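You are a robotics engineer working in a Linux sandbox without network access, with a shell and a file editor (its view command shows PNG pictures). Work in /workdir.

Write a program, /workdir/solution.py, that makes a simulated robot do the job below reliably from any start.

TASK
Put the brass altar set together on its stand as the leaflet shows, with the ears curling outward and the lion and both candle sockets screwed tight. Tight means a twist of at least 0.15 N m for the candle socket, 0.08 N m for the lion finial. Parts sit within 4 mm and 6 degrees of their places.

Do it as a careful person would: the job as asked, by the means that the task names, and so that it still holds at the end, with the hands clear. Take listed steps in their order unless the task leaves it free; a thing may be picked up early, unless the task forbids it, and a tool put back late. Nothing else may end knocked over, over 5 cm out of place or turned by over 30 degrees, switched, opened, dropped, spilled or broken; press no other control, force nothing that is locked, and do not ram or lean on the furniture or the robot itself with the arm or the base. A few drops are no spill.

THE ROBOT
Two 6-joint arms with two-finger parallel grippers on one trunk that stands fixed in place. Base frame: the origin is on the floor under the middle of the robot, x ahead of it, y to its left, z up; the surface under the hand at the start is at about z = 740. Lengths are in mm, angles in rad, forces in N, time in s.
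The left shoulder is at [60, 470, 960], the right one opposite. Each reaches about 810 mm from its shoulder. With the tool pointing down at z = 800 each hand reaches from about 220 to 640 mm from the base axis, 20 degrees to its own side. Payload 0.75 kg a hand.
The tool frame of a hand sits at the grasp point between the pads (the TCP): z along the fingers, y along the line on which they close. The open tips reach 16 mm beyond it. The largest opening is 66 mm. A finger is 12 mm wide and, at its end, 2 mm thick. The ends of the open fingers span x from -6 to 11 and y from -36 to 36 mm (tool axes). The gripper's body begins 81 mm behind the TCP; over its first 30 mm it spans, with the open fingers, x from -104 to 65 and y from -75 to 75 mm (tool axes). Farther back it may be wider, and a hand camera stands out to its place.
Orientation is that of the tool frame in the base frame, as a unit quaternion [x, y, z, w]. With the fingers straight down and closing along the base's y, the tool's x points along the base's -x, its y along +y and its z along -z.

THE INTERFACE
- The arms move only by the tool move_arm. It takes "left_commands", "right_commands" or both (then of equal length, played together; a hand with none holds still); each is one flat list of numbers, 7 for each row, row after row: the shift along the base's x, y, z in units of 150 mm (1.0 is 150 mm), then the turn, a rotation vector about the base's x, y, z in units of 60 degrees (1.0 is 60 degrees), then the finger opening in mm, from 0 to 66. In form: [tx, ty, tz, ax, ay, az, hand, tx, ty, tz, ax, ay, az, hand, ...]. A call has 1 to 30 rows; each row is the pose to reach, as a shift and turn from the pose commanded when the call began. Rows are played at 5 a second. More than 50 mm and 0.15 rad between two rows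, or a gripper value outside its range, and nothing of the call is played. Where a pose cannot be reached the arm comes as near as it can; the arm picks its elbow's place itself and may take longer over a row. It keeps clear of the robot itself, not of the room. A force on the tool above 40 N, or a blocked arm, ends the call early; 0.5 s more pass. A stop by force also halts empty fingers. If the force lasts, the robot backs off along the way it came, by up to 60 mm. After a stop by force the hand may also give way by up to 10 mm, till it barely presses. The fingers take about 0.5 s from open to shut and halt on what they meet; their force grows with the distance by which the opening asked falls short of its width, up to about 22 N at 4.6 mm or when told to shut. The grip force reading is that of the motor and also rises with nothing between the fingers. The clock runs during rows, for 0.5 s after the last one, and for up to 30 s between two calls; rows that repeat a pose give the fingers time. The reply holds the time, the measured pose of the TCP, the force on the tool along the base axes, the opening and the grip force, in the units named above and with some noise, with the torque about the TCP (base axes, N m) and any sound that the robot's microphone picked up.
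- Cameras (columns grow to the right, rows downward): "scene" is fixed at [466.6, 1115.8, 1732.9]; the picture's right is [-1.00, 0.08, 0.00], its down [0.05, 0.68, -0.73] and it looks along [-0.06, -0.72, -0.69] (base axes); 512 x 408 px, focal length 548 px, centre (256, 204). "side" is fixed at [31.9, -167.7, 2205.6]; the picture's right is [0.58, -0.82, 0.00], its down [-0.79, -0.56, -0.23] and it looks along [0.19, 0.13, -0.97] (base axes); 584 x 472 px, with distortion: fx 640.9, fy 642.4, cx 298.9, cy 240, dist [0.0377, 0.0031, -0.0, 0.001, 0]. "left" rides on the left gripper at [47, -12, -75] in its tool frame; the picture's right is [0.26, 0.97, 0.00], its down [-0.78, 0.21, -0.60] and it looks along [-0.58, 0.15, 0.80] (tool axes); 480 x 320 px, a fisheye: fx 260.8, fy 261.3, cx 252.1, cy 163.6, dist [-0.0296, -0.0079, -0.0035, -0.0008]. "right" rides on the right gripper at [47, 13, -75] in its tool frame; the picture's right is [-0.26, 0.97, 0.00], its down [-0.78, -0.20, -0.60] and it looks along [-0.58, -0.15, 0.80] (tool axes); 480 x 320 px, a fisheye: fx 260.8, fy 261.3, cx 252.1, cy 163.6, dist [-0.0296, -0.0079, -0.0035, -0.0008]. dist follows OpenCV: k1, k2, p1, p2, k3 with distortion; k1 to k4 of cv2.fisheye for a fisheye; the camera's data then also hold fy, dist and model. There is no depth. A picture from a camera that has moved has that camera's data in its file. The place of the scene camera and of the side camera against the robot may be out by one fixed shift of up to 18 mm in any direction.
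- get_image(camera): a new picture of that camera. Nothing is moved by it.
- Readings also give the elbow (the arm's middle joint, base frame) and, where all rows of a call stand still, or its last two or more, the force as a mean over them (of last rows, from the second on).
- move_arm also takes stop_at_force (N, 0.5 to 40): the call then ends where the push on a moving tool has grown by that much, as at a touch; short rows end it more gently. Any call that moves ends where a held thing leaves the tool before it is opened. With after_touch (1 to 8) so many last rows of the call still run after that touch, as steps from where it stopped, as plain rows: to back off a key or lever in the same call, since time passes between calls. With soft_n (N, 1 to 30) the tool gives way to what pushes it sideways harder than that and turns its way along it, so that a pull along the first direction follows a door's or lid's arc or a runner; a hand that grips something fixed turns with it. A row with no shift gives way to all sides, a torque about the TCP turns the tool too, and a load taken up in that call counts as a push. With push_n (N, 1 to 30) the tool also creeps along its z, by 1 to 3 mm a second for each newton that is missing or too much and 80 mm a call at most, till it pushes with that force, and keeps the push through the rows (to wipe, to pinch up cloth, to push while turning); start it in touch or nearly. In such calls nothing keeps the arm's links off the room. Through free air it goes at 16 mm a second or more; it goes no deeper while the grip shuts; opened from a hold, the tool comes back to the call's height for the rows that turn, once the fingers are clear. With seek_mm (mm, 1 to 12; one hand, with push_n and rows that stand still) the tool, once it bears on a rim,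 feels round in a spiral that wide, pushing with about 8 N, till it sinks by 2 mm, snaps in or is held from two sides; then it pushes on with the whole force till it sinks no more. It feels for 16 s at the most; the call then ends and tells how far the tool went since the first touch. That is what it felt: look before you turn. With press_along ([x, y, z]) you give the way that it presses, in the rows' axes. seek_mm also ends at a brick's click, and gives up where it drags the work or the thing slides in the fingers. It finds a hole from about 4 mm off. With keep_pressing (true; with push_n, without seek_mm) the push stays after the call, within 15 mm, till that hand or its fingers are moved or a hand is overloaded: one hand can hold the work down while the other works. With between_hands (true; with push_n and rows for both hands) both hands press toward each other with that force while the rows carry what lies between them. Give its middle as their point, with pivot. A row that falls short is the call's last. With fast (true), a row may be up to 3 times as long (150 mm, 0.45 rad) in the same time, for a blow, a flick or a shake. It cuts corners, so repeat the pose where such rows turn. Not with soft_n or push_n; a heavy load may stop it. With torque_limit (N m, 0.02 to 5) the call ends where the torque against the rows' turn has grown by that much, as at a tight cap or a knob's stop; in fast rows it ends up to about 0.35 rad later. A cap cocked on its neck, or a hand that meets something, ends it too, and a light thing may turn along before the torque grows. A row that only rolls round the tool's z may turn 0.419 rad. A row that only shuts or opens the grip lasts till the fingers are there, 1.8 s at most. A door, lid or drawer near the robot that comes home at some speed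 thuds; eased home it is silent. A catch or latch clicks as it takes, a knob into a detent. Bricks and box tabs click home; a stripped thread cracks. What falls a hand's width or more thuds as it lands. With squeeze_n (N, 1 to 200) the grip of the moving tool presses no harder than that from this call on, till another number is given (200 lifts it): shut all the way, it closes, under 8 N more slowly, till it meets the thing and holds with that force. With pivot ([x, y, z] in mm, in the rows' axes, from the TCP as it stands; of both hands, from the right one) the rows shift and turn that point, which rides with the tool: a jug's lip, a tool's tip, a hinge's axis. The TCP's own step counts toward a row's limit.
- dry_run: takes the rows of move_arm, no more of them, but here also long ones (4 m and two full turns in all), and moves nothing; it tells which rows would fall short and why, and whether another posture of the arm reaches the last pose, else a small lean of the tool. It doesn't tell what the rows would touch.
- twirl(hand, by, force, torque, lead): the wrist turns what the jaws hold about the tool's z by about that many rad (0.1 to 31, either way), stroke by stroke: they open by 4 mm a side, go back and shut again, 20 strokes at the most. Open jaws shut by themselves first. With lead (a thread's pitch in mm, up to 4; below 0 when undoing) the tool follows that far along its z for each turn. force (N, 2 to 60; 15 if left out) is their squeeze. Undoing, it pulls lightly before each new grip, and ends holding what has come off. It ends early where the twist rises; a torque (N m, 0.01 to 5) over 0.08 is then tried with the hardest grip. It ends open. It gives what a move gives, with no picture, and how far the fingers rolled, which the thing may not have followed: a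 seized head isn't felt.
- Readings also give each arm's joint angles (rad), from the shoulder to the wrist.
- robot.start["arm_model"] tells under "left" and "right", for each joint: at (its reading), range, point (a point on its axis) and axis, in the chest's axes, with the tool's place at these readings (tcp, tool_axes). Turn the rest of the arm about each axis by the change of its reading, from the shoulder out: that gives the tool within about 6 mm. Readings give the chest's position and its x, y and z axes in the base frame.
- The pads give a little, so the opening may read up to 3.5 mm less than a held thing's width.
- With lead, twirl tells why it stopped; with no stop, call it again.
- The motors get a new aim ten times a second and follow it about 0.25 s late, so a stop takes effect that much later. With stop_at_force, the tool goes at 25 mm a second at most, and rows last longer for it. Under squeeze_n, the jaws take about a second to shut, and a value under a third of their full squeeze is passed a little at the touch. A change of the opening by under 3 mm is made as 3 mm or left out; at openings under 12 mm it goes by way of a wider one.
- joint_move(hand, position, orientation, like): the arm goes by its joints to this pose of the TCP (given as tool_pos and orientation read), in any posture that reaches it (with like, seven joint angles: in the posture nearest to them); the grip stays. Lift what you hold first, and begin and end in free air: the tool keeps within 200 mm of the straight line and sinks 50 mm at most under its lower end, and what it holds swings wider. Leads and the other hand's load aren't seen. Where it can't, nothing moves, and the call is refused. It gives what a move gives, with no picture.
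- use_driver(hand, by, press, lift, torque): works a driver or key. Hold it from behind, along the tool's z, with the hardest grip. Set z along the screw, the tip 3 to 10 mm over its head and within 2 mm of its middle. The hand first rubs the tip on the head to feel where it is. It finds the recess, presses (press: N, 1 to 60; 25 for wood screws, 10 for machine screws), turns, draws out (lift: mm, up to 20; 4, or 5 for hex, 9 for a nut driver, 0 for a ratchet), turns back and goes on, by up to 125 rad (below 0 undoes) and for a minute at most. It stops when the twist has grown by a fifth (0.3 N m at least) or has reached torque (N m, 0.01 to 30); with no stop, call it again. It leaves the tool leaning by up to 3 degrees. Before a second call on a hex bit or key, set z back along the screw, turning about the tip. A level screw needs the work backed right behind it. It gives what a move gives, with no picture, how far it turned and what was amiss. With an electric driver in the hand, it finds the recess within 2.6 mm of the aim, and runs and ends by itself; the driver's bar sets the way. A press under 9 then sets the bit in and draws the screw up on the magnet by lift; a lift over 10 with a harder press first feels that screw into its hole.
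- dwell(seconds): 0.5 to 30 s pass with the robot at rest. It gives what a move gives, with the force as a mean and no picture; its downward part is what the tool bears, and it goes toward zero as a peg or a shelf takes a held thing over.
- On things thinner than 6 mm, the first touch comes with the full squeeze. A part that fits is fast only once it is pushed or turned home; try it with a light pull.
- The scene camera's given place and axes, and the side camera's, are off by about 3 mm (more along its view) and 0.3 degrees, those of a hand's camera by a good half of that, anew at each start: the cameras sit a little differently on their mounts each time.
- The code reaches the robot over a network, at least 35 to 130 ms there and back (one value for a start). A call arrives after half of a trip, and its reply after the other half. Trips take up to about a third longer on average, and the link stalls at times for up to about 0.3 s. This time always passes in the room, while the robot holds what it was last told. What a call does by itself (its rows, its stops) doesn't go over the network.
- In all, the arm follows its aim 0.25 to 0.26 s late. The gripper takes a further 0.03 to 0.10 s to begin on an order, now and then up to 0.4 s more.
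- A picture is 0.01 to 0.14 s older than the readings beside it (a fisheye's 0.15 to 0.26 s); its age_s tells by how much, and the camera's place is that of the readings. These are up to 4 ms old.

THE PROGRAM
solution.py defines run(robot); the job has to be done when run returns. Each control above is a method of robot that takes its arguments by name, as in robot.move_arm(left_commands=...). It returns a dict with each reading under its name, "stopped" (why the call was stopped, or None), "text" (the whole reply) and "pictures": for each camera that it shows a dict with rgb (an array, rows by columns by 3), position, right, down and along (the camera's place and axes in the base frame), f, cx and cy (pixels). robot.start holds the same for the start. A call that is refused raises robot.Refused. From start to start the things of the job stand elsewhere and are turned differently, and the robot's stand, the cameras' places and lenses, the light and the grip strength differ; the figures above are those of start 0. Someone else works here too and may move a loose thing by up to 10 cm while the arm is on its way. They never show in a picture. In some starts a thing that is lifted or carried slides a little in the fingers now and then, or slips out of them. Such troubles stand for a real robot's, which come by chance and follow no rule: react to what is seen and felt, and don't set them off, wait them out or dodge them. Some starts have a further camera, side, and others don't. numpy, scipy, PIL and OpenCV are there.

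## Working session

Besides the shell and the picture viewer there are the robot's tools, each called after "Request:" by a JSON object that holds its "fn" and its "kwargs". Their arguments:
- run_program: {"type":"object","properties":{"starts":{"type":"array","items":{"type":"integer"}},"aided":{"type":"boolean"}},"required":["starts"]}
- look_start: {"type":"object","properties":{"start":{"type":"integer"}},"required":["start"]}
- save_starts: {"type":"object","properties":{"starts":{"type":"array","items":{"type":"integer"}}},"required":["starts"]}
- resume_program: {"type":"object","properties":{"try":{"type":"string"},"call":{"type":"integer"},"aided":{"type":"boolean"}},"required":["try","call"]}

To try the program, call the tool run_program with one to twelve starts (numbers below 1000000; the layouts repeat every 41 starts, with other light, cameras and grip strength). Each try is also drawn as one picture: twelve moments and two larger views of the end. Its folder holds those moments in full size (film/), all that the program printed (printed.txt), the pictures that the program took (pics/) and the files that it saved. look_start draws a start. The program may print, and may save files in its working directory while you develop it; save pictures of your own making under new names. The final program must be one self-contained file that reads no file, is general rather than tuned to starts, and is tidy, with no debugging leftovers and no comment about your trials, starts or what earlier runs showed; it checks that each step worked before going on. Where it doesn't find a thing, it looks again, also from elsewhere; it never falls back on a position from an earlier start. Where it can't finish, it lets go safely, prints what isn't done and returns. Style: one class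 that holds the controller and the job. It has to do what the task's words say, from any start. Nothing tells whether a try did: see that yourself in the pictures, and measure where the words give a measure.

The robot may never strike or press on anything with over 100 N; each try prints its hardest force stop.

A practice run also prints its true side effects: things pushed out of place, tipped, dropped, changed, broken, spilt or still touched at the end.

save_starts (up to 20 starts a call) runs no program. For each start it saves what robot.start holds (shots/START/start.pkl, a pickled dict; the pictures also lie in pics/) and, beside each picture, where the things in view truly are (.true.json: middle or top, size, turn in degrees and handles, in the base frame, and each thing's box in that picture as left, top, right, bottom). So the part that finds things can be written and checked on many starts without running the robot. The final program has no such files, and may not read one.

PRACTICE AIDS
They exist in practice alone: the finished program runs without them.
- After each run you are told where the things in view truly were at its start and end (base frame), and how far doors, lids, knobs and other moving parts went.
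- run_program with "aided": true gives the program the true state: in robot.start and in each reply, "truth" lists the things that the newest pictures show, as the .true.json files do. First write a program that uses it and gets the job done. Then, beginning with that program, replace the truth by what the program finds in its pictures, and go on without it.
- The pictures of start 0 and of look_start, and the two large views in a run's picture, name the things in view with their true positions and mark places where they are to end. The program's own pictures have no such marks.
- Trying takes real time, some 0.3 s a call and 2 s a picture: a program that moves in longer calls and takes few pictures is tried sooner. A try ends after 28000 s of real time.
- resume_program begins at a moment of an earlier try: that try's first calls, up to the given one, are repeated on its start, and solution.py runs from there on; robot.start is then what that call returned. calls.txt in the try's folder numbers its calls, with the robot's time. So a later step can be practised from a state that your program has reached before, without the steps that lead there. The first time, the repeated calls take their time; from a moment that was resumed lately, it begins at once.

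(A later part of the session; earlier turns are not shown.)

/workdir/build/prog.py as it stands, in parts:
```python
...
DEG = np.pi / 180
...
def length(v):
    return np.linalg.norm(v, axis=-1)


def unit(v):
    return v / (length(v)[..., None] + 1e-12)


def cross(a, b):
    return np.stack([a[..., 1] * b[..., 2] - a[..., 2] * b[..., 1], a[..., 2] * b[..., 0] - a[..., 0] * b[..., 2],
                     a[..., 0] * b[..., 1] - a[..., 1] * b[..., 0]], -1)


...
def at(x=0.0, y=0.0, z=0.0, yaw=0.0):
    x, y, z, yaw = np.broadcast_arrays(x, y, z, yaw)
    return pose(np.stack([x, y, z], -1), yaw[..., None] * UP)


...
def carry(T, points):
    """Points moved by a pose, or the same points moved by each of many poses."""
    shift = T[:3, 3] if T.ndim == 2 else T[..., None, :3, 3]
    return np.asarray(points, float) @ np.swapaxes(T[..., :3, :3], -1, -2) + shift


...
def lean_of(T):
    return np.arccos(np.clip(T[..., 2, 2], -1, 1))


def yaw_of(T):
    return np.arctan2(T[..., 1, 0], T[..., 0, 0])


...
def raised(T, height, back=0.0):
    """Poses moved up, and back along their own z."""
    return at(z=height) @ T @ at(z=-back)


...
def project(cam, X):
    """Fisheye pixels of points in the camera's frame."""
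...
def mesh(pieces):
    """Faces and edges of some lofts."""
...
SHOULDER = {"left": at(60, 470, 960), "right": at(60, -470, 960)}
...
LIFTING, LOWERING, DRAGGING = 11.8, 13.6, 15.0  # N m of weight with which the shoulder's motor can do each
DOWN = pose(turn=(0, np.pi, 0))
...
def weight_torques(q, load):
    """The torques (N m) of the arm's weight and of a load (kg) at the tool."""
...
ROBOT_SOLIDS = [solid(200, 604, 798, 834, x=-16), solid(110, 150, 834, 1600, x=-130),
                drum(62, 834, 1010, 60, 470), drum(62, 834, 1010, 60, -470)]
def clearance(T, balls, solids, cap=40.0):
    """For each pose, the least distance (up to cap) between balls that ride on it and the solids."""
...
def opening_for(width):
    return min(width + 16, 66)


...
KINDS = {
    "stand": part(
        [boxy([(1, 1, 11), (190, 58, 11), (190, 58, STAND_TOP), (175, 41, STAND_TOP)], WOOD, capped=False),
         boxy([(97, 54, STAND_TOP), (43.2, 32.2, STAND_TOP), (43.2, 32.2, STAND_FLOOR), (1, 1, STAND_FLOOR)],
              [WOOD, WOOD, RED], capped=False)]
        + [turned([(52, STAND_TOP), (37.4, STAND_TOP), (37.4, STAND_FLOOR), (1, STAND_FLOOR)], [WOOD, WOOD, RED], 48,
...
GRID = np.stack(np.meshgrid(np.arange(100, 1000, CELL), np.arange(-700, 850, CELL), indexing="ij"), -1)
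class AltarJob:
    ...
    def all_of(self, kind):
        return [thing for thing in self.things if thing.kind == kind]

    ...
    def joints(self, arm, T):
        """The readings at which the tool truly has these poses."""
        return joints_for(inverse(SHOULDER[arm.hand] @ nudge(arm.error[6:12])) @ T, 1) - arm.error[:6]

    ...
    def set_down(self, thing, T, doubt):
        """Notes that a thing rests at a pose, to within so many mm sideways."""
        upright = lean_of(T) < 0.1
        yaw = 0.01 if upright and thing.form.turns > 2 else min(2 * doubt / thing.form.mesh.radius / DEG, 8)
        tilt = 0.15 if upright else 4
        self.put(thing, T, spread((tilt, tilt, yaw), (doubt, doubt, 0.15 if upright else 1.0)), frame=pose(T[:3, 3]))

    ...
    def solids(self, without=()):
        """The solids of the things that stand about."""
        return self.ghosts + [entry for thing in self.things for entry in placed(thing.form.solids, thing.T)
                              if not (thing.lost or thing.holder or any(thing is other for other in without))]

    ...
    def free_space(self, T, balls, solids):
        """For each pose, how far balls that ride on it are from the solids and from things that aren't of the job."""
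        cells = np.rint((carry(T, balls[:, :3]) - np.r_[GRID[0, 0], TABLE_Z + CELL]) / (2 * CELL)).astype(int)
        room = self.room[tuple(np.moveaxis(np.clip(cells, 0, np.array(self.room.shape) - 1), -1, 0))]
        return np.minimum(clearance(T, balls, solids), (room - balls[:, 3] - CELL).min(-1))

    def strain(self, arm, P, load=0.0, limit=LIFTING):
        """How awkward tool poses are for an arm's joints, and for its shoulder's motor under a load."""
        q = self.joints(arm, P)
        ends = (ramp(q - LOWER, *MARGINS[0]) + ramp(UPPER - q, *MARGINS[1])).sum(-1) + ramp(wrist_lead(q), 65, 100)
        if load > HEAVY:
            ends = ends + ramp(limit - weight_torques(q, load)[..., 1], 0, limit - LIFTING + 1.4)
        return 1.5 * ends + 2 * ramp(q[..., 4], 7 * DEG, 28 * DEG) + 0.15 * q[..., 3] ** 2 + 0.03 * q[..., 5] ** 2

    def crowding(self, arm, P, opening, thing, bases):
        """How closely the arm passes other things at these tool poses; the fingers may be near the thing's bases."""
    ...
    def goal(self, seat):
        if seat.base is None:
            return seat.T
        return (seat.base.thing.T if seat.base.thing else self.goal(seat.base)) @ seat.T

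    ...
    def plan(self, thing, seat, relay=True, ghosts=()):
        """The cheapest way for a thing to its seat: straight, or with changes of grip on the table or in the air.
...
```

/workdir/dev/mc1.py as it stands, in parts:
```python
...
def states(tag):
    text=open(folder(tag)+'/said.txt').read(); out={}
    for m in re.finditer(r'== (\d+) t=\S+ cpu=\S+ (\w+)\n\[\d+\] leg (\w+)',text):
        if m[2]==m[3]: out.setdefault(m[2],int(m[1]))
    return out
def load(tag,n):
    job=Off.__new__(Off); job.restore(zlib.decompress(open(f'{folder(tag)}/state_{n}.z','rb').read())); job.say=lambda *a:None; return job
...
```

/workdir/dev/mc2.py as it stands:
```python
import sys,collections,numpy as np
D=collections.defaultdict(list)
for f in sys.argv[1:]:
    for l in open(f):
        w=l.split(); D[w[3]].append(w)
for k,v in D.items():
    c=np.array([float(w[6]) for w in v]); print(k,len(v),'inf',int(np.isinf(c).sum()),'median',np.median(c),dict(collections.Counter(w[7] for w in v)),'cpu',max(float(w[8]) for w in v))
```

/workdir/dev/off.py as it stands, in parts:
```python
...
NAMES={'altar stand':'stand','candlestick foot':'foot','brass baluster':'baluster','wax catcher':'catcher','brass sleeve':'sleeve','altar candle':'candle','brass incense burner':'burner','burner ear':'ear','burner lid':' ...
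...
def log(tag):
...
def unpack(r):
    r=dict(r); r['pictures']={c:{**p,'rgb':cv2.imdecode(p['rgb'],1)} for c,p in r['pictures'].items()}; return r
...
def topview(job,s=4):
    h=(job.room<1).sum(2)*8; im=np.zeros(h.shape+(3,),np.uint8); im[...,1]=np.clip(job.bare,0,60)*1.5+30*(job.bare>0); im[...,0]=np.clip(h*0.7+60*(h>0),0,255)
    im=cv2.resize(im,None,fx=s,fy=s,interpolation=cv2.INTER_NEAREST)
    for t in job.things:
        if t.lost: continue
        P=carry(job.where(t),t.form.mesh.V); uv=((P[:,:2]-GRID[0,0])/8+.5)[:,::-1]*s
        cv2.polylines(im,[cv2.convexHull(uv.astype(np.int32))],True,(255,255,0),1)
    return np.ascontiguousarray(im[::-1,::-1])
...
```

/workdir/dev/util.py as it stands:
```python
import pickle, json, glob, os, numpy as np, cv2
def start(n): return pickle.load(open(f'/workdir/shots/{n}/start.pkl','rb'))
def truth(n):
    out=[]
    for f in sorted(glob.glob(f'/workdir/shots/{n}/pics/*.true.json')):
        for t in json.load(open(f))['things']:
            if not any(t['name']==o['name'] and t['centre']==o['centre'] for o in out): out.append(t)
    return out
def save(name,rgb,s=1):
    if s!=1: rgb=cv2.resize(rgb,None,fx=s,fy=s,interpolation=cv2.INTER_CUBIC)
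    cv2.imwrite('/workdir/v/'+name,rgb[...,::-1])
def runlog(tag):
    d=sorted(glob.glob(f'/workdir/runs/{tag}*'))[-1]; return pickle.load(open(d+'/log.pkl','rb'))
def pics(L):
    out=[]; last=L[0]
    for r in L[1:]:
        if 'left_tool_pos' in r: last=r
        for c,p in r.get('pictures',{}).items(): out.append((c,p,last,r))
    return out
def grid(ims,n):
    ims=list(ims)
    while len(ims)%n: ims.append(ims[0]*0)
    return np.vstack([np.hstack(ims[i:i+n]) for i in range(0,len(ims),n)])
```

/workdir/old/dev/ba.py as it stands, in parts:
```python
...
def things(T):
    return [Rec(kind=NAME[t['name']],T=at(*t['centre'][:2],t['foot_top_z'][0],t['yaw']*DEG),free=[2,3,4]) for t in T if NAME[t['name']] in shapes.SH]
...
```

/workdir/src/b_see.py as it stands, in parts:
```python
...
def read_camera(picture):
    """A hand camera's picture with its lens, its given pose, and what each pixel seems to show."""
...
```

```bash
cd /workdir; cp old/solution038.py solution.py; cut -c1-170 runs/039_start105/said.txt | head -30; for s in 103 104 106 107 108 109 110; do echo "-- $s"; grep -E "DROP|found|SETBACK" runs/039_start$s/said.txt | grep -v slipped | cut -c1-100 | sed 's/  */ /g'; done
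```

```text
== 38 t=65 cpu=32 burner
[38] leg burner left cost 5.74 pitch 35.0 width 5 slide
[41] near burner 0.67 0.76 moved [-0.02 -0.02  0.02 -0.04 -0.27  0.02]
[44] at -0.07 0.01 off [ 0.05  0.09 -0.05  1.75  0.99 -0.37]
[44] lost burner [626.2   96.09 740.1 ]
[44] SETBACK the burner is no longer where it was
== 45 t=111 cpu=34 burner
[52] found burner [714.93  55.11 740.02] lean 0
== 52 t=130 cpu=35 burner
[52] SETBACK no hand can bring the burner to its place
== 52 t=130 cpu=36 burner
[52] SETBACK no hand can bring the burner to its place
== 52 t=130 cpu=38 burner
[52] SETBACK no hand can bring the burner to its place
== 52 t=130 cpu=40 burner
[52] SETBACK no hand can bring the burner to its place
== 52 t=130 cpu=41 burner
[52] SETBACK no hand can bring the burner to its place
== 52 t=130 cpu=42 burner
[52] SETBACK no hand can bring the burner to its place
== 52 t=130 cpu=44 burner
[52] SETBACK no hand can bring the burner to its place
== 52 t=130 cpu=46 burner
[52] SETBACK no hand can bring the burner to its place
== 52 t=130 cpu=47 burner
[52] SETBACK no hand can bring the burner to its place
== 52 t=130 cpu=49 burner
[52] SETBACK no hand can bring the burner to its place
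== 52 t=130 cpu=50 burner
[52] SETBACK no hand can bring the burner to its place
-- 103
[185] DROP foot 80 [ 609.29 -341.81 840.32] lean 40
[196] found foot [ 632.16 -337.07 740.04] lean 0
[254] DROP baluster 80 [403.27 320.06 843.76] lean 78
[265] found baluster [318.4 414.69 763.19] lean 102
[383] DROP sleeve 50 [296.73 119.13 863.82] lean 55
[394] found sleeve [255.72 51.62 740.01] lean 0
[461] DROP socket 0 [248.76 31.62 807.38] lean 41
[471] found socket [244.89 33.53 753.1 ] lean 87
[535] DROP candle 50 [ 293.23 -194.48 850.19] lean 40
[545] found candle [ 257.61 -101.95 747.18] lean 90
-- 104
[75] found burner [429.39 383.85 740.02] lean 0
[255] DROP foot 0 [ 587.33 -331.33 774.28] lean 0
[258] SETBACK still held
[313] SETBACK the baluster is no longer where it was
[319] found baluster [ 607.1 -179.2 739.99] lean 0
[330] DROP baluster 0 [591.66 135.23 836.63] lean 70
[341] found baluster [540.94 145.92 763.06] lean 103
[487] DROP sleeve 80 [414.52 414.76 821.73] lean 40
[497] found sleeve [431.92 405.09 751.99] lean 90
[561] DROP socket 80 [329.55 91.79 836.11] lean 0
[573] found socket [329.72 91.37 740.01] lean 0
[629] DROP candle 80 [ 347.33 -341.73 850.43] lean 69
[639] found candle [ 457.85 -385.33 747.37] lean 89
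-- 106
[227] DROP foot 80 [278.83 395.52 841.85] lean 55
[237] found foot [269.67 403.97 740.03] lean 0
[306] DROP baluster 50 [ 575.74 -101.02 865.32] lean 40
[318] found baluster [ 562.88 -146.69 762.92] lean 104
[444] DROP sleeve 30 [359.73 527.16 805.62] lean 55
[454] found sleeve [385.12 540.89 751.75] lean 89
[525] DROP socket 0 [ 328.3 -162.98 807.64] lean 40
[535] found socket [ 333.58 -149.12 752.53] lean 84
[602] DROP candle 80 [ 233.42 -135.35 900.73] lean 70
[615] found candle [ 234.07 -133.77 771.65] lean 90
-- 107
[44] SETBACK the burner is no longer where it was
[53] found burner [731.83 236.09 740.01] lean 0
[196] found lion [480.15 244.11 755.33] lean 97
[215] found lion [455.85 241.32 755.65] lean 98
[274] DROP foot 0 [638.18 584.76 822.92] lean 39
[286] found foot [671.83 591.99 740.03] lean 0
[353] DROP baluster 0 [493.17 -50.67 800.37] lean 55
[363] found baluster [479.69 -68. 763.3 ] lean 105
[500] DROP sleeve 30 [278.96 505.63 799.34] lean 40
[510] found sleeve [317.25 549.05 752.54] lean 91
[582] DROP socket 0 [294.2 578.18 790.63] lean 55
[592] found socket [297.3 579.47 753.51] lean 88
[655] DROP candle 0 [265.04 -43.63 795.17] lean 40
[666] found candle [308.48 -11.08 747.44] lean 90
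[705] SETBACK no hand can bring the candle to its place
[734] found candle [ 338.21 -212.71 747.74] lean 90
-- 108
[205] found lion [548.52 373.91 755.58] lean 98
[251] DROP foot 50 [292.96 -4.24 847.84] lean 39
[262] found foot [308.26 -34.25 740.04] lean 0
[319] DROP baluster 0 [ 467.47 -465.12 802.97] lean 70
[329] found baluster [ 469.53 -446.78 763.27] lean 105
[449] DROP sleeve 30 [380.94 523.16 806.63] lean 55
[459] found sleeve [452.78 542.87 752.09] lean 90
[518] SETBACK the socket is no longer where it was
[526] found socket [248.49 213. 740. ] lean 0
[538] DROP socket 0 [272.38 -76.12 803.82] lean 40
[549] found socket [255.46 -91.09 753.11] lean 84
[616] DROP candle 50 [ 330.32 -259.87 816.19] lean 61
[626] found candle [ 495.42 -254.33 747.79] lean 90
-- 109
[49] DROP socket 0 [581.87 113. 780.57] lean 40
[59] found socket [574.27 119.72 753.08] lean 86
[254] DROP foot 30 [589.4 214.36 801.64] lean 0
[257] SETBACK still held
[297] found foot [602.14 118.33 740. ] lean 0
[354] DROP baluster 0 [ 493.81 -446.03 809.94] lean 69
[364] found baluster [ 580.57 -456.38 762.91] lean 103
[492] DROP sleeve 0 [270.59 170.79 790.09] lean 55
[502] found sleeve [278.55 147.32 751.89] lean 90
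[620] DROP candle 0 [ 252.43 -315.93 817.39] lean 70
[630] found candle [ 207.74 -362.06 747.83] lean 90
-- 110
[219] DROP foot 80 [633.03 252.79 850.64] lean 37
[231] found foot [675.68 222.6 740.01] lean 0
[289] DROP baluster 80 [468.83 467.63 858.38] lean 73
[300] found baluster [363.79 495.75 763.13] lean 104
[426] DROP sleeve 0 [291.7 308.54 782.67] lean 40
[436] found sleeve [304.27 301.55 751.78] lean 90
[504] DROP socket 0 [423.44 106.86 783.76] lean 40
[515] found socket [421.77 146.95 752.94] lean 85
[580] DROP candle 80 [ 406.63 -110.78 900.09] lean 41
[592] found candle [372.91 14.19 746.76] lean 89
```

View /workdir/runs/039_start105/film.png

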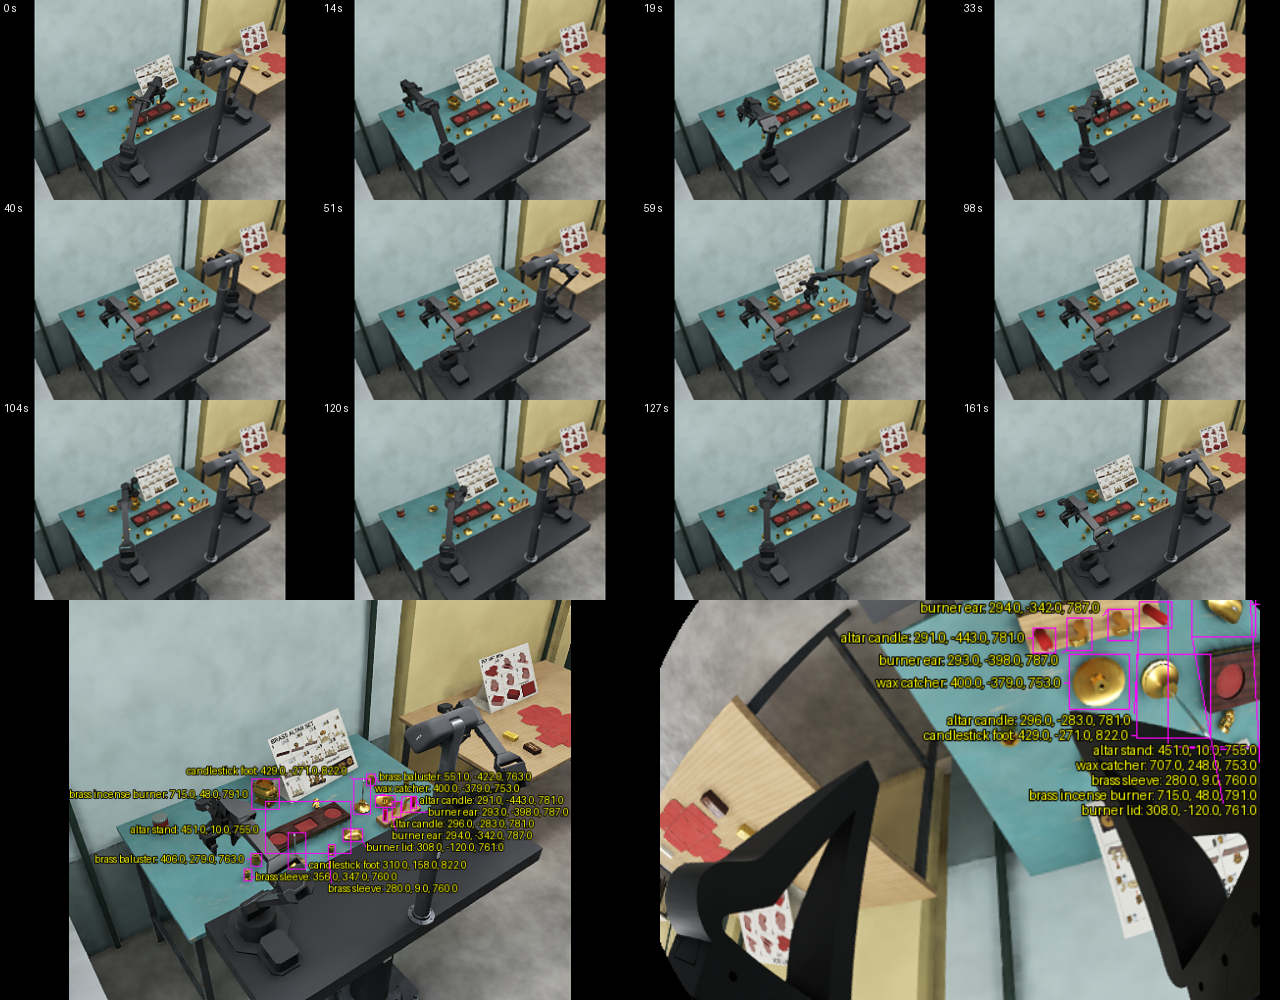

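```bash
cd /workdir/dev; export OMP_NUM_THREADS=1; python - <<'E'
import glob,re,numpy as np
n=0
for f in sorted(glob.glob('/workdir/runs/0[23]*/said.txt')):
    t=open(f).read(); n+=1
    if '029_' in f: continue
    for m in re.finditer(r'\[(\d+)\] lost (\w+) \[([^\]]+)\]\n(?:.*\n){0,8}?\[\d+\] found \2 \[([^\]]+)\] lean (\d+)',t):
        a,b=(np.array(x.split(),float) for x in (m[3],m[4])); d=b-a
        if np.hypot(*d[:2])>25: print(f.split('/')[3],m[1],m[2],a[:2].round(),d[:2].round(),round(np.hypot(*d[:2])),m[5])
print(n)
E
for r in 032 038; do grep -H -E "no longer|missed" ../runs/${r}_*/printed.txt | cut -c9-; done; ls ../runs/*/state_38.z | wc -l
```

```text
024_start3 141 lid [ 522. -333.] [-12. -93.] 94 0
025_start24 41 burner [615. 306.] [-43. -62.] 76 0
025_start27 701 socket [388. 341.] [-84.  43.] 95 0
025_start28 142 lid [ 536. -119.] [-72. -70.] 100 0
025_start29 419 baluster [311. 259.] [-51.  19.] 54 0
025_start31 536 baluster [354. 273.] [ 87. -12.] 88 0
025_start32 161 lid [528. 139.] [ -6. -71.] 71 0
026_start15 782 sleeve [390. 318.] [-36. -87.] 94 0
026_start8 50 lion [615.  28.] [33.  4.] 33 98
030_start49 61 lion [378.  40.] [ 21. -15.] 26 98
030_start61 60 lion [ 480. -204.] [  8. -25.] 26 98
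030_start75 869 catcher [ 516. -478.] [56. 23.] 61 0
031_start165 53 burner [721. 132.] [26. 80.] 84 0
033_start81 462 baluster [ 342. -400.] [41. 69.] 80 0
033_start91 630 sleeve [414. 265.] [ 47. -31.] 56 0
033_start97 734 sleeve [389. 319.] [-31. -51.] 59 0
035_start67 142 lid [ 413. -211.] [-15.  82.] 83 0
035_start67 297 lion [418. 149.] [162. -10.] 162 89
035_start72 784 socket [537. 274.] [ 70. -63.] 94 0
037_start73 130 lid [529. 139.] [-21. -97.] 100 0
037_start80 555 baluster [254. 503.] [-15. -76.] 77 0
037_start84 41 burner [509. 478.] [47. 67.] 81 0
037_start85 510 socket [253.  98.] [-41.  43.] 59 0
039_start104 313 baluster [ 603. -118.] [  4. -61.] 62 0
039_start105 44 burner [626.  96.] [ 89. -41.] 98 0
039_start107 44 burner [646. 219.] [86. 17.] 88 0
039_start107 725 candle [ 307. -197.] [ 31. -15.] 35 90
039_start108 518 socket [238. 282.] [ 11. -69.] 70 0
039_start109 289 foot [467. 190.] [135. -72.] 153 0
104
032_start41/printed.txt:Setback: the fingers missed the socket.
032_start41/printed.txt:Setback: the socket is no longer where it was.
032_start43/printed.txt:Setback: the fingers missed the burner.
032_start43/printed.txt:Setback: the burner is no longer where it was.
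032_start50/printed.txt:Setback: the catcher is no longer where it was.
032_start58/printed.txt:Setback: the sleeve is no longer where it was.
032_start59/printed.txt:Setback: the fingers missed the socket.
038_start100/printed.txt:Setback: the burner is no longer where it was.
038_start101/printed.txt:Setback: the sleeve is no longer where it was.
038_start96/printed.txt:Setback: the catcher is no longer where it was.
131
```

```bash
cd /workdir/dev; export OMP_NUM_THREADS=1; cat > mv1.py <<'E'
"""python mv1.py OUT n kinds tags...: plans for parts that have been moved by 50 to 100 mm."""
from mc1 import *
def moved(job,thing,rng):
    for _ in range(100):
        a=rng.uniform(0,6.28); T=at(*rng.uniform(50,100)*np.array([np.cos(a),np.sin(a)]))@thing.T
        cell=np.rint((T[:2,3]-GRID[0,0])/8).astype(int)
        if clearance(T,thing.form.balls,job.solids([thing])+ROBOT_SOLIDS)>8 and T[0,3]>215 and job.bare[tuple(cell)]>20 and job.free_space(T,thing.form.balls,[])>5: return T
def case(tag,n,k,kind):
    job=load(tag,n); rng=np.random.default_rng([n,k]); things=[t for t in job.all_of(kind) if not t.seat and not t.lost]
    if any(a.held for a in job.arms) or not things: return
    thing=things[k%len(things)]; T=moved(job,thing,rng)
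    if T is None: return
    job.set_down(thing,T,2.0)
    seats=[s for s in job.seats if s.kind==kind and not s.done]
    return job,thing,min(seats,key=lambda s:length(job.goal(s)[:2,3]-T[:2,3]))
def how(leg): return '-' if leg.cost==np.inf else 'swap' if hasattr(leg,'swap') else 'slide' if hasattr(leg,'slide') else 'direct' if leg.seat.base else ('pinch' if leg.hold.width==52 else 'relay')
if __name__=='__main__':
    out=open(sys.argv[1],'w')
    for tag in sys.argv[4:]:
        for kind,n in states(tag).items():
            if kind not in sys.argv[3].split(','): continue
            for k in range(int(sys.argv[2])):
                c=case(tag,n,k,kind)
                if not c: continue
                job,thing,seat=c; t=time.process_time(); leg=job.plan(thing,seat)
                print(tag,n,k,kind,*thing.T[:2,3].round(),round(leg.cost,1),how(leg),round(time.process_time()-t,1),round(yaw_of(thing.T)/DEG),file=out,flush=True)
E
python - <<'E' > /tmp/tags.txt
import glob,re
best={}
for d in sorted(glob.glob('/workdir/runs/03[0357]_start*')+glob.glob('/workdir/runs/02[56]_start*')):
    n=int(d.split('start')[1])
    try: t=open(d+'/said.txt').read()
    except: continue
    if 'leg socket' in t: best[n%41]=d.split('/')[-1]
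print(*best.values())
E
wc -w /tmp/tags.txt; A=$(cut -d' ' -f1-17 /tmp/tags.txt); B=$(cut -d' ' -f18- /tmp/tags.txt)
(timeout 560 python mv1.py /tmp/v0a.txt 8 burner,lid,lion,foot,baluster,catcher,sleeve,socket $A & timeout 560 python mv1.py /tmp/v0b.txt 8 burner,lid,lion,foot,baluster,catcher,sleeve,socket $B; wait) 2>&1 | tail -5; python mc2.py /tmp/v0a.txt /tmp/v0b.txt; grep -h " inf " /tmp/v0?.txt | awk '{print $4,$5,$6,$10}' | sort | tr '\n' ';'
```

```text
35 /tmp/tags.txt
burner 280 inf 4 median 0.9 {'direct': 183, 'slide': 92, 'relay': 1, '-': 4} cpu 2.3
lid 280 inf 0 median 2.4 {'direct': 256, 'relay': 24} cpu 1.3
lion 280 inf 0 median 5.85 {'direct': 105, 'relay': 78, 'pinch': 80, 'swap': 17} cpu 3.9
foot 280 inf 5 median 0.1 {'direct': 268, 'slide': 7, '-': 5} cpu 8.9
baluster 272 inf 2 median 0.5 {'direct': 268, '-': 2, 'relay': 2} cpu 0.6
catcher 272 inf 0 median 0.1 {'direct': 268, 'relay': 4} cpu 0.2
sleeve 272 inf 2 median 0.1 {'direct': 270, '-': 2} cpu 0.3
socket 272 inf 1 median 0.2 {'direct': 271, '-': 1} cpu 0.4
baluster 759.0 -149.0 0;baluster 817.0 440.0 0;burner 686.0 60.0 19;burner 773.0 117.0 19;burner 783.0 107.0 19;burner 801.0 133.0 19;foot 700.0 -3.0 -7;foot 732.0 -6.0 -7;foot 747.0 -46.0 -7;foot 762.0 96.0 0;foot 775.0 78.0 0;sleeve 615.0 124.0 0;sleeve 615.0 4.0 0;socket 602.0 32.0 0;
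```

```bash
cd /workdir/dev; export OMP_NUM_THREADS=1; cat > b105.py <<'E'
from mc1 import *
job=load('039_start105',52); t=job.all_of('burner')[0]
print(t.T[:3,3],yaw_of(t.T)/DEG,[(o.kind,o.T[:2,3].round()) for o in job.things if o.T[0,3]>480])
def show(H,name,n=4):
  for arm in job.arms:
    P=np.array([[t.T@at(yaw=y)@h.T for y in (0,np.pi)] for h in H]).reshape(-1,4,4)
    W=P[:,:3,3]-199.7*P[:,:3,2]; d=length(W-SHOULDER[arm.hand][:3,3])
    for i in np.argsort(d)[:n]:
        h=H[i//2]; q=job.joints(arm,P[i:i+1])
        print(name,arm.hand,h.point.round(),'pitch',round(lean_of(h.T@DOWN)/DEG),'wrist',d[i].round(),'q',(q[0]/DEG).round(),'tq',weight_torques(q,.5)[0,1].round(1),'strain',[job.strain(arm,raised(P[i:i+1],*s),.5*(s==(0,0)),DRAGGING)[0].round(1) for s in((0,0),(10,0),(35,35))],'crowd',[job.crowding(arm,raised(P[i:i+1],*s),opening_for(h.width),t,[])[0].round(1) for s in((0,0),(35,35))])
show(t.form.drags,'now')
print(t.T[:3,3]); save('top',topview(job))
E
python b105.py; grep -n "def save" -A5 util.py
```

```text
[714.93  55.11 740.02] 23.30883686713602 [('burner', array([715.,  55.])), ('lion', array([ 577., -124.])), ('baluster', array([ 556., -417.])), ('catcher', array([705., 256.]))]
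now left [ 38.   0. 103.] pitch 60 wrist 608.0 q [ -26.   75.   21.  -55.   42. -113.] tq 13.5 strain [np.float64(inf), np.float64(inf), np.float64(0.3)] crowd [np.float64(0.0), np.float64(0.0)]
now left [ 38.   0. 103.] pitch 60 wrist 610.0 q [-26.  78.  16. -52.  44.  63.] tq 13.7 strain [np.float64(inf), np.float64(inf), np.float64(0.3)] crowd [np.float64(0.0), np.float64(0.0)]
now left [ 38.   0. 101.] pitch 50 wrist 624.0 q [ -27.   78.   11.  -38.   52. -129.] tq 13.5 strain [np.float64(inf), np.float64(inf), np.float64(inf)] crowd [np.float64(0.0), np.float64(0.0)]
now left [ 38.   0. 101.] pitch 50 wrist 626.0 q [-28.  77.  11. -38.  52.  51.] tq 13.6 strain [np.float64(inf), np.float64(inf), np.float64(inf)] crowd [np.float64(0.0), np.float64(0.0)]
now right [64.  0. 67.] pitch 75 wrist 584.0 q [  40.   73.   41. -153.   13.  157.] tq 13.6 strain [np.float64(inf), np.float64(inf), np.float64(4.1)] crowd [np.float64(5.3), np.float64(0.1)]
now right [64.  0. 67.] pitch 68 wrist 588.0 q [ 40.  73.  38. -69.   7.  74.] tq 13.7 strain [np.float64(inf), np.float64(inf), np.float64(5.5)] crowd [np.float64(1.6), np.float64(0.1)]
now right [61.  0. 67.] pitch 75 wrist 597.0 q [ 44.  79.  29. -95.  24. 104.] tq 13.7 strain [np.float64(inf), np.float64(inf), np.float64(0.7)] crowd [np.float64(0.0), np.float64(0.1)]
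now right [64.  0. 67.] pitch 60 wrist 599.0 q [ 40.  75.  27. -11.  20.  16.] tq 13.8 strain [np.float64(inf), np.float64(inf), np.float64(1.4)] crowd [np.float64(2.1), np.float64(0.1)]
[714.93  55.11 740.02]
9:def save(name,rgb,s=1):
10-    if s!=1: rgb=cv2.resize(rgb,None,fx=s,fy=s,interpolation=cv2.INTER_CUBIC)
11-    cv2.imwrite('/workdir/v/'+name,rgb[...,::-1])
12-def runlog(tag):
13-    d=sorted(glob.glob(f'/workdir/runs/{tag}*'))[-1]; return pickle.load(open(d+'/log.pkl','rb'))
14-def pics(L):Traceback (most recent call last):
  File "/workdir/dev/b105.py", line 12, in <module>
    print(t.T[:3,3]); save('top',topview(job))
                      ~~~~^^^^^^^^^^^^^^^^^^^^
  File "/workdir/dev/util.py", line 11, in save
    cv2.imwrite('/workdir/v/'+name,rgb[...,::-1])
    ~~~~~~~~~~~^^^^^^^^^^^^^^^^^^^^^^^^^^^^^^^^^^
cv2.error: OpenCV(4.12.0) /io/opencv/modules/imgcodecs/src/loadsave.cpp:1051: error: (-2:Unspecified error) could not find a writer for the specified extension in function 'imwrite_'
```

```bash
cd /workdir/dev; export OMP_NUM_THREADS=1; python - <<'E'
from off import *
calls,seen=log('039_start104')
last=None
for n in sorted(calls):
    for t in calls[n][2].get('truth') or []:
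        if t['name']=='brass sleeve' and n in (0,480,497,498,499,500,501,502,503,max(calls)): print(n,{k:v for k,v in t.items() if k not in('box','boxes')})
E
```

```text
0 {'name': 'brass sleeve', 'centre': [391.0, 467.0, 760.0], 'size': [25.0, 25.0, 40.0], 'yaw': -111.0, 'tilt': 0, 'foot_top_z': [740.0, 780.0]}
0 {'name': 'brass sleeve', 'centre': [334.0, 110.0, 760.0], 'size': [25.0, 25.0, 40.0], 'yaw': 100.0, 'tilt': 0, 'foot_top_z': [740.0, 780.0]}
480 {'name': 'brass sleeve', 'centre': [391.0, 467.0, 760.0], 'size': [25.0, 25.0, 40.0], 'yaw': -111.0, 'tilt': 0, 'foot_top_z': [740.0, 780.0]}
480 {'name': 'brass sleeve', 'centre': [334.0, 110.0, 760.0], 'size': [25.0, 25.0, 40.0], 'yaw': 100.0, 'tilt': 0, 'foot_top_z': [740.0, 780.0]}
497 {'name': 'brass sleeve', 'centre': [455.0, 405.0, 752.0], 'size': [25.0, 25.0, 40.0], 'yaw': -88.0, 'tilt': 90, 'foot_top_z': [735.0, 768.0]}
497 {'name': 'brass sleeve', 'centre': [334.0, 110.0, 760.0], 'size': [25.0, 25.0, 40.0], 'yaw': 100.0, 'tilt': 0, 'foot_top_z': [740.0, 780.0]}
498 {'name': 'brass sleeve', 'centre': [455.0, 405.0, 752.0], 'size': [25.0, 25.0, 40.0], 'yaw': -88.0, 'tilt': 90, 'foot_top_z': [735.0, 768.0]}
498 {'name': 'brass sleeve', 'centre': [334.0, 110.0, 760.0], 'size': [25.0, 25.0, 40.0], 'yaw': 100.0, 'tilt': 0, 'foot_top_z': [740.0, 780.0]}
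499 {'name': 'brass sleeve', 'centre': [455.0, 405.0, 752.0], 'size': [25.0, 25.0, 40.0], 'yaw': -88.0, 'tilt': 90, 'foot_top_z': [735.0, 768.0]}
499 {'name': 'brass sleeve', 'centre': [334.0, 110.0, 760.0], 'size': [25.0, 25.0, 40.0], 'yaw': 100.0, 'tilt': 0, 'foot_top_z': [740.0, 780.0]}
500 {'name': 'brass sleeve', 'centre': [455.0, 405.0, 752.0], 'size': [25.0, 25.0, 40.0], 'yaw': -88.0, 'tilt': 90, 'foot_top_z': [735.0, 768.0]}
500 {'name': 'brass sleeve', 'centre': [334.0, 110.0, 760.0], 'size': [25.0, 25.0, 40.0], 'yaw': 100.0, 'tilt': 0, 'foot_top_z': [740.0, 780.0]}
501 {'name': 'brass sleeve', 'centre': [455.0, 405.0, 752.0], 'size': [25.0, 25.0, 40.0], 'yaw': -88.0, 'tilt': 90, 'foot_top_z': [735.0, 768.0]}
501 {'name': 'brass sleeve', 'centre': [334.0, 110.0, 760.0], 'size': [25.0, 25.0, 40.0], 'yaw': 100.0, 'tilt': 0, 'foot_top_z': [740.0, 780.0]}
502 {'name': 'brass sleeve', 'centre': [455.0, 405.0, 752.0], 'size': [25.0, 25.0, 40.0], 'yaw': -88.0, 'tilt': 90, 'foot_top_z': [735.0, 768.0]}
502 {'name': 'brass sleeve', 'centre': [334.0, 110.0, 760.0], 'size': [25.0, 25.0, 40.0], 'yaw': 100.0, 'tilt': 0, 'foot_top_z': [740.0, 780.0]}
503 {'name': 'brass sleeve', 'centre': [455.0, 405.0, 752.0], 'size': [25.0, 25.0, 40.0], 'yaw': -88.0, 'tilt': 90, 'foot_top_z': [735.0, 768.0]}
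503 {'name': 'brass sleeve', 'centre': [334.0, 110.0, 760.0], 'size': [25.0, 25.0, 40.0], 'yaw': 100.0, 'tilt': 0, 'foot_top_z': [740.0, 780.0]}
714 {'name': 'brass sleeve', 'centre': [464.0, -70.0, 898.0], 'size': [25.0, 25.0, 40.0], 'yaw': -83.0, 'tilt': 0, 'foot_top_z': [878.0, 918.0]}
714 {'name': 'brass sleeve', 'centre': [466.0, 204.0, 898.0], 'size': [25.0, 25.0, 40.0], 'yaw': 127.0, 'tilt': 0, 'foot_top_z': [878.0, 918.0]}
```

```bash
cd /workdir/dev; export OMP_NUM_THREADS=1; python - <<'E'
from off import *
for tag in '039_start103 039_start104 039_start106 039_start107 039_start108 039_start109 039_start110 026_start34 030_start62 035_start65 029_start30'.split():
    calls,seen=log(tag); last={}; mid=set()
    tr=[calls[n][2].get('truth') for n in sorted(calls) if calls[n][2].get('truth')]
    for T in tr:
        for t in T:
            if t['name']=='brass sleeve' and t['centre'][2]<765: mid.add(t['tilt'])
    full=[T for T in tr if sum(t['name']=='brass sleeve' and t['centre'][2]>890 for t in T)==2]
    print(tag,'on table',sorted(mid),'end',[(NAMES[t['name']],t['tilt']) for t in (full or tr)[-1] if t['tilt']>2 or t['name']=='brass sleeve'])
E
ls /workdir/v | head -60 | tr '\n' ' '
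```

```text
039_start103 on table [0, 1, 180] end [('sleeve', 180), ('sleeve', 0), ('ear', 4), ('ear', 3)]
039_start104 on table [0, 90] end [('sleeve', 0), ('sleeve', 0), ('candle', 180), ('ear', 4), ('ear', 4)]
039_start106 on table [0, 90] end [('sleeve', 0), ('sleeve', 0), ('ear', 4), ('ear', 4)]
039_start107 on table [0, 90] end [('sleeve', 180), ('sleeve', 0), ('ear', 4), ('ear', 3)]
039_start108 on table [0, 90] end [('sleeve', 180), ('sleeve', 0), ('ear', 4), ('ear', 3)]
039_start109 on table [0, 90] end [('sleeve', 0), ('sleeve', 0), ('ear', 4), ('ear', 4)]
039_start110 on table [0, 90] end [('sleeve', 0), ('candle', 179), ('sleeve', 0), ('ear', 4), ('ear', 4)]
a.png b.png mask.png side0.png side1.png side2.png side3.png Traceback (most recent call last):
  File "<stdin>", line 3, in <module>
  File "/workdir/dev/off.py", line 10, in log
    with open(folder(tag)+'/log.pkl','rb') as f:
         ~~~~^^^^^^^^^^^^^^^^^^^^^^^^^^^^^
FileNotFoundError: [Errno 2] No such file or directory: '/workdir/runs/026_start34/log.pkl'
```

```bash
cd /workdir; cd dev; export OMP_NUM_THREADS=1; cat ../src/b_see.py; cat > sl1.py <<'E'
from off import *
def views(tag,kind):
    """Pictures that show a thing of a kind from near and from the side, with its true tilt."""
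    calls,seen=log(tag); out=[]
    for n,(hand,T,F,th) in seen.items():
        if n not in calls or not calls[n][2].get('pictures'): continue
        tr=[t for t in calls[n][2].get('truth') or [] if NAMES[t['name']]==kind]
        for k,b,a,fit,held in th:
            if k==kind and tr:
                mid=carry(a,KINDS[kind].mesh.middle); w=carry(T,mid); t=min(tr,key=lambda t:length(np.array(t['centre'])-w))
                if length(np.array(t['centre'])-w)<15: out.append((n,a,length(mid),abs(unit(mid)@a[:3,2]),t['tilt'],held,fit,lean_of(T@a)/DEG))
    return calls,seen,out
def crop(p,a,kind,s=6,half=32):
    cam=read_camera(p); top=KINDS[kind].mesh.V[:,2].max(); mid=carry(a,(0,0,top/2)); z=a[:3,2]; x=unit(cross(z,mid))
    u,v=np.meshgrid(np.arange(-18,18,1/s),np.arange(half,-half,-1/s)); up=unit(cross(mid,x)); up*=np.sign(up@z)
    uv=project(cam,mid+u[...,None]*x+v[...,None]*up).astype(np.float32)
    return cv2.remap(np.array(p['rgb']),uv[...,0],uv[...,1],cv2.INTER_CUBIC)
if __name__=='__main__':
    rows=[]
    for tag in sys.argv[2:]:
        calls,seen,out=views(tag,sys.argv[1]); row=[]
        for n,a,d,c,tilt,held,fit,lean in sorted((o for o in out if o[3]<.6 and o[6]),key=lambda o:o[2]*(1+o[3]))[:8]:
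            im=crop(list(unpack(calls[n][2])['pictures'].values())[0],a,sys.argv[1],5,27 if sys.argv[1]=='sleeve' else 45); cv2.putText(im,f'{n} t{tilt} l{lean:.0f} d{d:.0f}',(2,12),0,.45,(255,255,255),1); row.append(im)
        rows.append(np.hstack(row+[0*row[0]]*(8-len(row))))
    save('a.png',np.vstack(rows))
E
python sl1.py sleeve 039_start103 039_start107 039_start108 039_start110
```

```text
from a_geom import *


# ---------------------------------------------------------------- outlines in pictures

def stuff_maps(colour):
    """How much each pixel looks like each stuff, judged by its hue and brightness. Brass passes for pine, too."""
    def step(x):
        return 0.5 + 0.5 * np.tanh(x / 2)

    level, green, bright = np.log(colour + 12), colour[..., 1], colour.max(2)
    red, blue = level[..., 0] - level[..., 1], level[..., 2] - level[..., 1]
    table = (red < -0.12) & (blue > -0.15) & (green > 70)
    cast = np.median(blue[table]) if table.sum() > 2000 else 0.0
    sure = np.clip((bright - 15) / 35, 0.2, 1)  # the hue of a dark pixel is mostly grain
    red, blue = (red + 1.2 * cast) * sure, (blue - cast) * sure
    yellow = step((-blue - 0.19) / 0.04)
    pine = yellow * step((blue + 0.46) / 0.03) * step((red - 0.07) / 0.025) * step((205 - green) / 8)
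    plain = 1 - yellow
    shine = plain * step((green - 238) / 5)
    teal = plain * step((-red - 0.15) / 0.03) * step((bright - 45) / 5)
    crimson = plain * step((red - 0.56) / 0.05)
    dark = (plain - teal) * step((62 - bright) / 5) * step((0.12 - red) / 0.03)
    wood = np.maximum(plain - crimson - dark, 0) * step((red - 0.02) / 0.04) * step((190 - green) / 20)
    maps = {BRASS: yellow - pine + 0.7 * shine, WOOD: wood, RED: crimson, PINE: yellow, DARK: dark, TEAL: teal}
    return np.array([maps.get(stuff, 0 * red) * 255 for stuff in range(8)]).astype(np.uint8)


def read_camera(picture):
    """A hand camera's picture with its lens, its given pose, and what each pixel seems to show."""
    u, _, vt = np.linalg.svd(np.array([picture["right"], picture["down"], picture["along"]], float).T)
    given = pose(picture["position"])
    given[:3, :3] = u @ vt
    colour = cv2.GaussianBlur(np.asarray(picture["rgb"], np.float32), (0, 0), 0.6)
    black = cv2.morphologyEx((colour.max(2) < 5).astype(np.uint8), cv2.MORPH_OPEN, np.ones((5, 5)))
    return Rec(given=given, f=np.array([picture["f"], picture["fy"]], float), dist=picture["dist"], colour=colour,
               c=np.array([picture["cx"], picture["cy"]], float) - 0.5, stuff=stuff_maps(colour),
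               valid=255 * cv2.erode(1 - black, np.ones((7, 7)), borderValue=0))


def sample(image, uv):
    """Bilinear values of an image at an array of pixels."""
    flat = uv.reshape(-1, 2).astype(np.float32)
    count = len(flat)
    flat = np.resize(flat, (count // 1024 + 1, 1024, 2))
    out = cv2.remap(image, flat, None, cv2.INTER_LINEAR, borderMode=cv2.BORDER_REPLICATE)
    return out.reshape(-1, *image.shape[2:])[:count].reshape(uv.shape[:-1] + image.shape[2:])


def stuff_at(cam, stuff, uv):
    """How much the pixels look like the stuff that is named for each."""
    rows = cam.stuff.shape[1]
    spots = np.stack([uv[..., 0], np.clip(uv[..., 1], 0, rows - 1) + rows * np.asarray(stuff)], -1)
    return sample(cam.stuff.reshape(-1, cam.stuff.shape[2]), spots) / 255


def open_at(cam, uv):
    """Whether the pixels are in the picture and show something else than the dark robot."""
    return (sample(cam.valid, uv) == 255) & (stuff_at(cam, DARK, uv) < 0.5)


def some(rows, keep):
    return Rec(**{key: value[keep] for key, value in vars(rows).items()})


def visible_edges(cam, bodies, wanted, spacing=3.0):
    """The edge points of the wanted bodies that the camera should see, with the stuff on both of their sides."""
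    found = []
    for index in wanted:
        m, T = bodies[index]
        middle = carry(T, m.middle)
        far = length(middle)
        if far < m.radius or np.arccos(middle[2] / far) - np.arcsin(m.radius / far) < 1.05:
            e = edge_points(m, T, spacing / cam.f[0])
            e.body, e.X, e.M = np.full(len(e.x), index), carry(T, e.x), e.normal @ T[:3, :3].T
            found.append(vars(e))
    if not found:
        return None
    e = Rec(**{key: np.concatenate([f[key] for f in found]) for key in found[0]})
    e.uv = project(cam, e.X)
    e = some(e, (sample(cam.valid, e.uv) == 255) & (e.X[:, 2] > 5))
    e.size = length(e.X) / cam.f[0]
    depth, behind = first_hit(bodies, unit(e.X + e.M * (e.size * np.where(e.outline, 1.0, 0.2))[:, None]))
    e.outer = np.where(e.outline, behind, e.outer)
    e.step = project(cam, e.X + e.M * e.size[:, None]) - e.uv
    e.marked = (e.inner != e.outer) & (e.inner != STEEL)
    e = some(e, depth > length(e.X) - 1.0)
    return e if len(e.x) else None


def find_edges(cam, e, reach, lenient):
    """Looks across each edge point for the picture's edges: their offsets in pixels and how well they suit.
    An edge between other colours than were expected still counts by the lenient share."""
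    offsets = np.arange(-reach - 2.5, reach + 2.6, 0.5)
    line = e.uv[:, None] + offsets[:, None] * e.step[:, None]
    along = unit(e.step)[:, None, ::-1] * [-1, 1]
    colour = sum(sample(cam.colour, line + k * along) for k in (-1.2, 0, 1.2)) / 3
    own = stuff_at(cam, e.inner[:, None], line)
    change = length(colour[:, 6:-4] - colour[:, 4:-6])
    strength = change / (12 + 0.12 * colour[:, 5:-5].mean(2))
    within, beyond = np.maximum(own[:, :-10], own[:, 2:-8]), np.minimum(own[:, 10:], own[:, 8:-2])
    suits = np.where(e.marked[:, None], np.clip(within - beyond, lenient, 1), max(lenient, 0.4))
    dark = stuff_at(cam, DARK, line)
    suits = suits * np.where(((e.inner != DARK) & (e.outer != DARK))[:, None], 1 - 0.9 * dark[:, 10:], 1)
    score = suits * strength ** 2 / (strength ** 2 + 0.25) * (sample(cam.valid, line[:, 5:-5]) == 255)
    before, here, after = change[:, :-2], change[:, 1:-1], change[:, 2:]
    score = score[:, 1:-1] * ((here > before) & (here >= after))
    exact = offsets[6:-6] + 0.25 * (before - after) / np.minimum(before - 2 * here + after, -1e-3)
    best = np.argsort(-score, axis=1)[:, :4]
    e.scores = np.take_along_axis(score, best, 1)
    e.offsets = np.where(e.scores > 0, np.take_along_axis(exact, best, 1), 99.0)
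    return e


def match(e, moved, sigma):
    """For each edge point, moved by so many pixels, the offset to its edge in the picture and the trust in it."""
    odds = e.scores * np.exp(-0.5 * ((e.offsets - moved[:, None]) / sigma[:, None]) ** 2)
    total = odds.sum(1) + 1e-9
    return (odds * e.offsets).sum(1) / total, (odds * e.scores).sum(1) / (total + 0.12)


def support(cam, shape, T):
    """How well a picture bears out a mesh at a pose: the mean log odds, against chance, that it has its edges there."""
    e = visible_edges(cam, [(shape, inverse(cam.T) @ T)] + cam.bodies, [0], 2.0)
    if e is None:
        return 0.0
    find_edges(cam, e, 8, 0.3)
    near = (e.scores * np.exp(-0.5 * (e.offsets / 0.9) ** 2)).max(1)
    return np.log((near + 0.08) / (0.14 * e.scores.sum(1) + 0.08)).sum() / max(len(near), 30)


def contrast(cam, e, poses, gap):
    """For poses of a body in the camera's frame: the sum over its outline of its stuff inside less its stuff
    outside, and how many points of the outline are open to view."""
    inside, outside = (project(cam, carry(poses, e.x + e.normal * side)) for side in (-(min(gap, 3.0) + gap) / 2, gap))
    seen = open_at(cam, inside) & (sample(cam.valid, outside) == 255)
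    return ((stuff_at(cam, e.inner, inside) - stuff_at(cam, e.inner, outside)) * seen).sum(-1), seen.sum(-1)


def best_pose(cams, shape, T, frame, reach, rng, rounds=4, tries=250):
    """The pose of a mesh, within a reach of twists in a frame, whose outline suits the pictures best; its score."""
    score = 0.0
    for k in range(rounds):
        twists = rng.uniform(-1, 1, (tries, 6)) * reach * 0.45 ** k
        twists[0] = 0
        poses = about(frame, nudge(twists)) @ T
        lever = length(carry(T, shape.middle) - frame[:3, 3]) + shape.radius / 2
        coarse = (reach[:3].max() * lever + reach[3:].max()) * 0.45 ** k / 6
        total, seen, count = 0.0, 0.0, 0
        for cam in cams:
            back = inverse(cam.T)
            e = visible_edges(cam, [(shape, back @ T)] + cam.bodies, [0], 4.0)
            if e is not None and e.marked.sum() > 5:
                e = some(e, np.flatnonzero(e.marked)[::e.marked.sum() // 70 + 1])
                gain, points = contrast(cam, e, back @ poses, max(coarse, 1.5 * np.median(e.size)))
                total, seen, count = total + gain, seen + points, count + len(e.x)
        if not count:
            return T, 0.0
        scores = total / np.maximum(seen, 0.7 * np.max(seen) + 10)
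        T, score = poses[scores.argmax()], scores.max()
        frame = about(frame, nudge(twists[scores.argmax()])) @ frame
    return T, score
```

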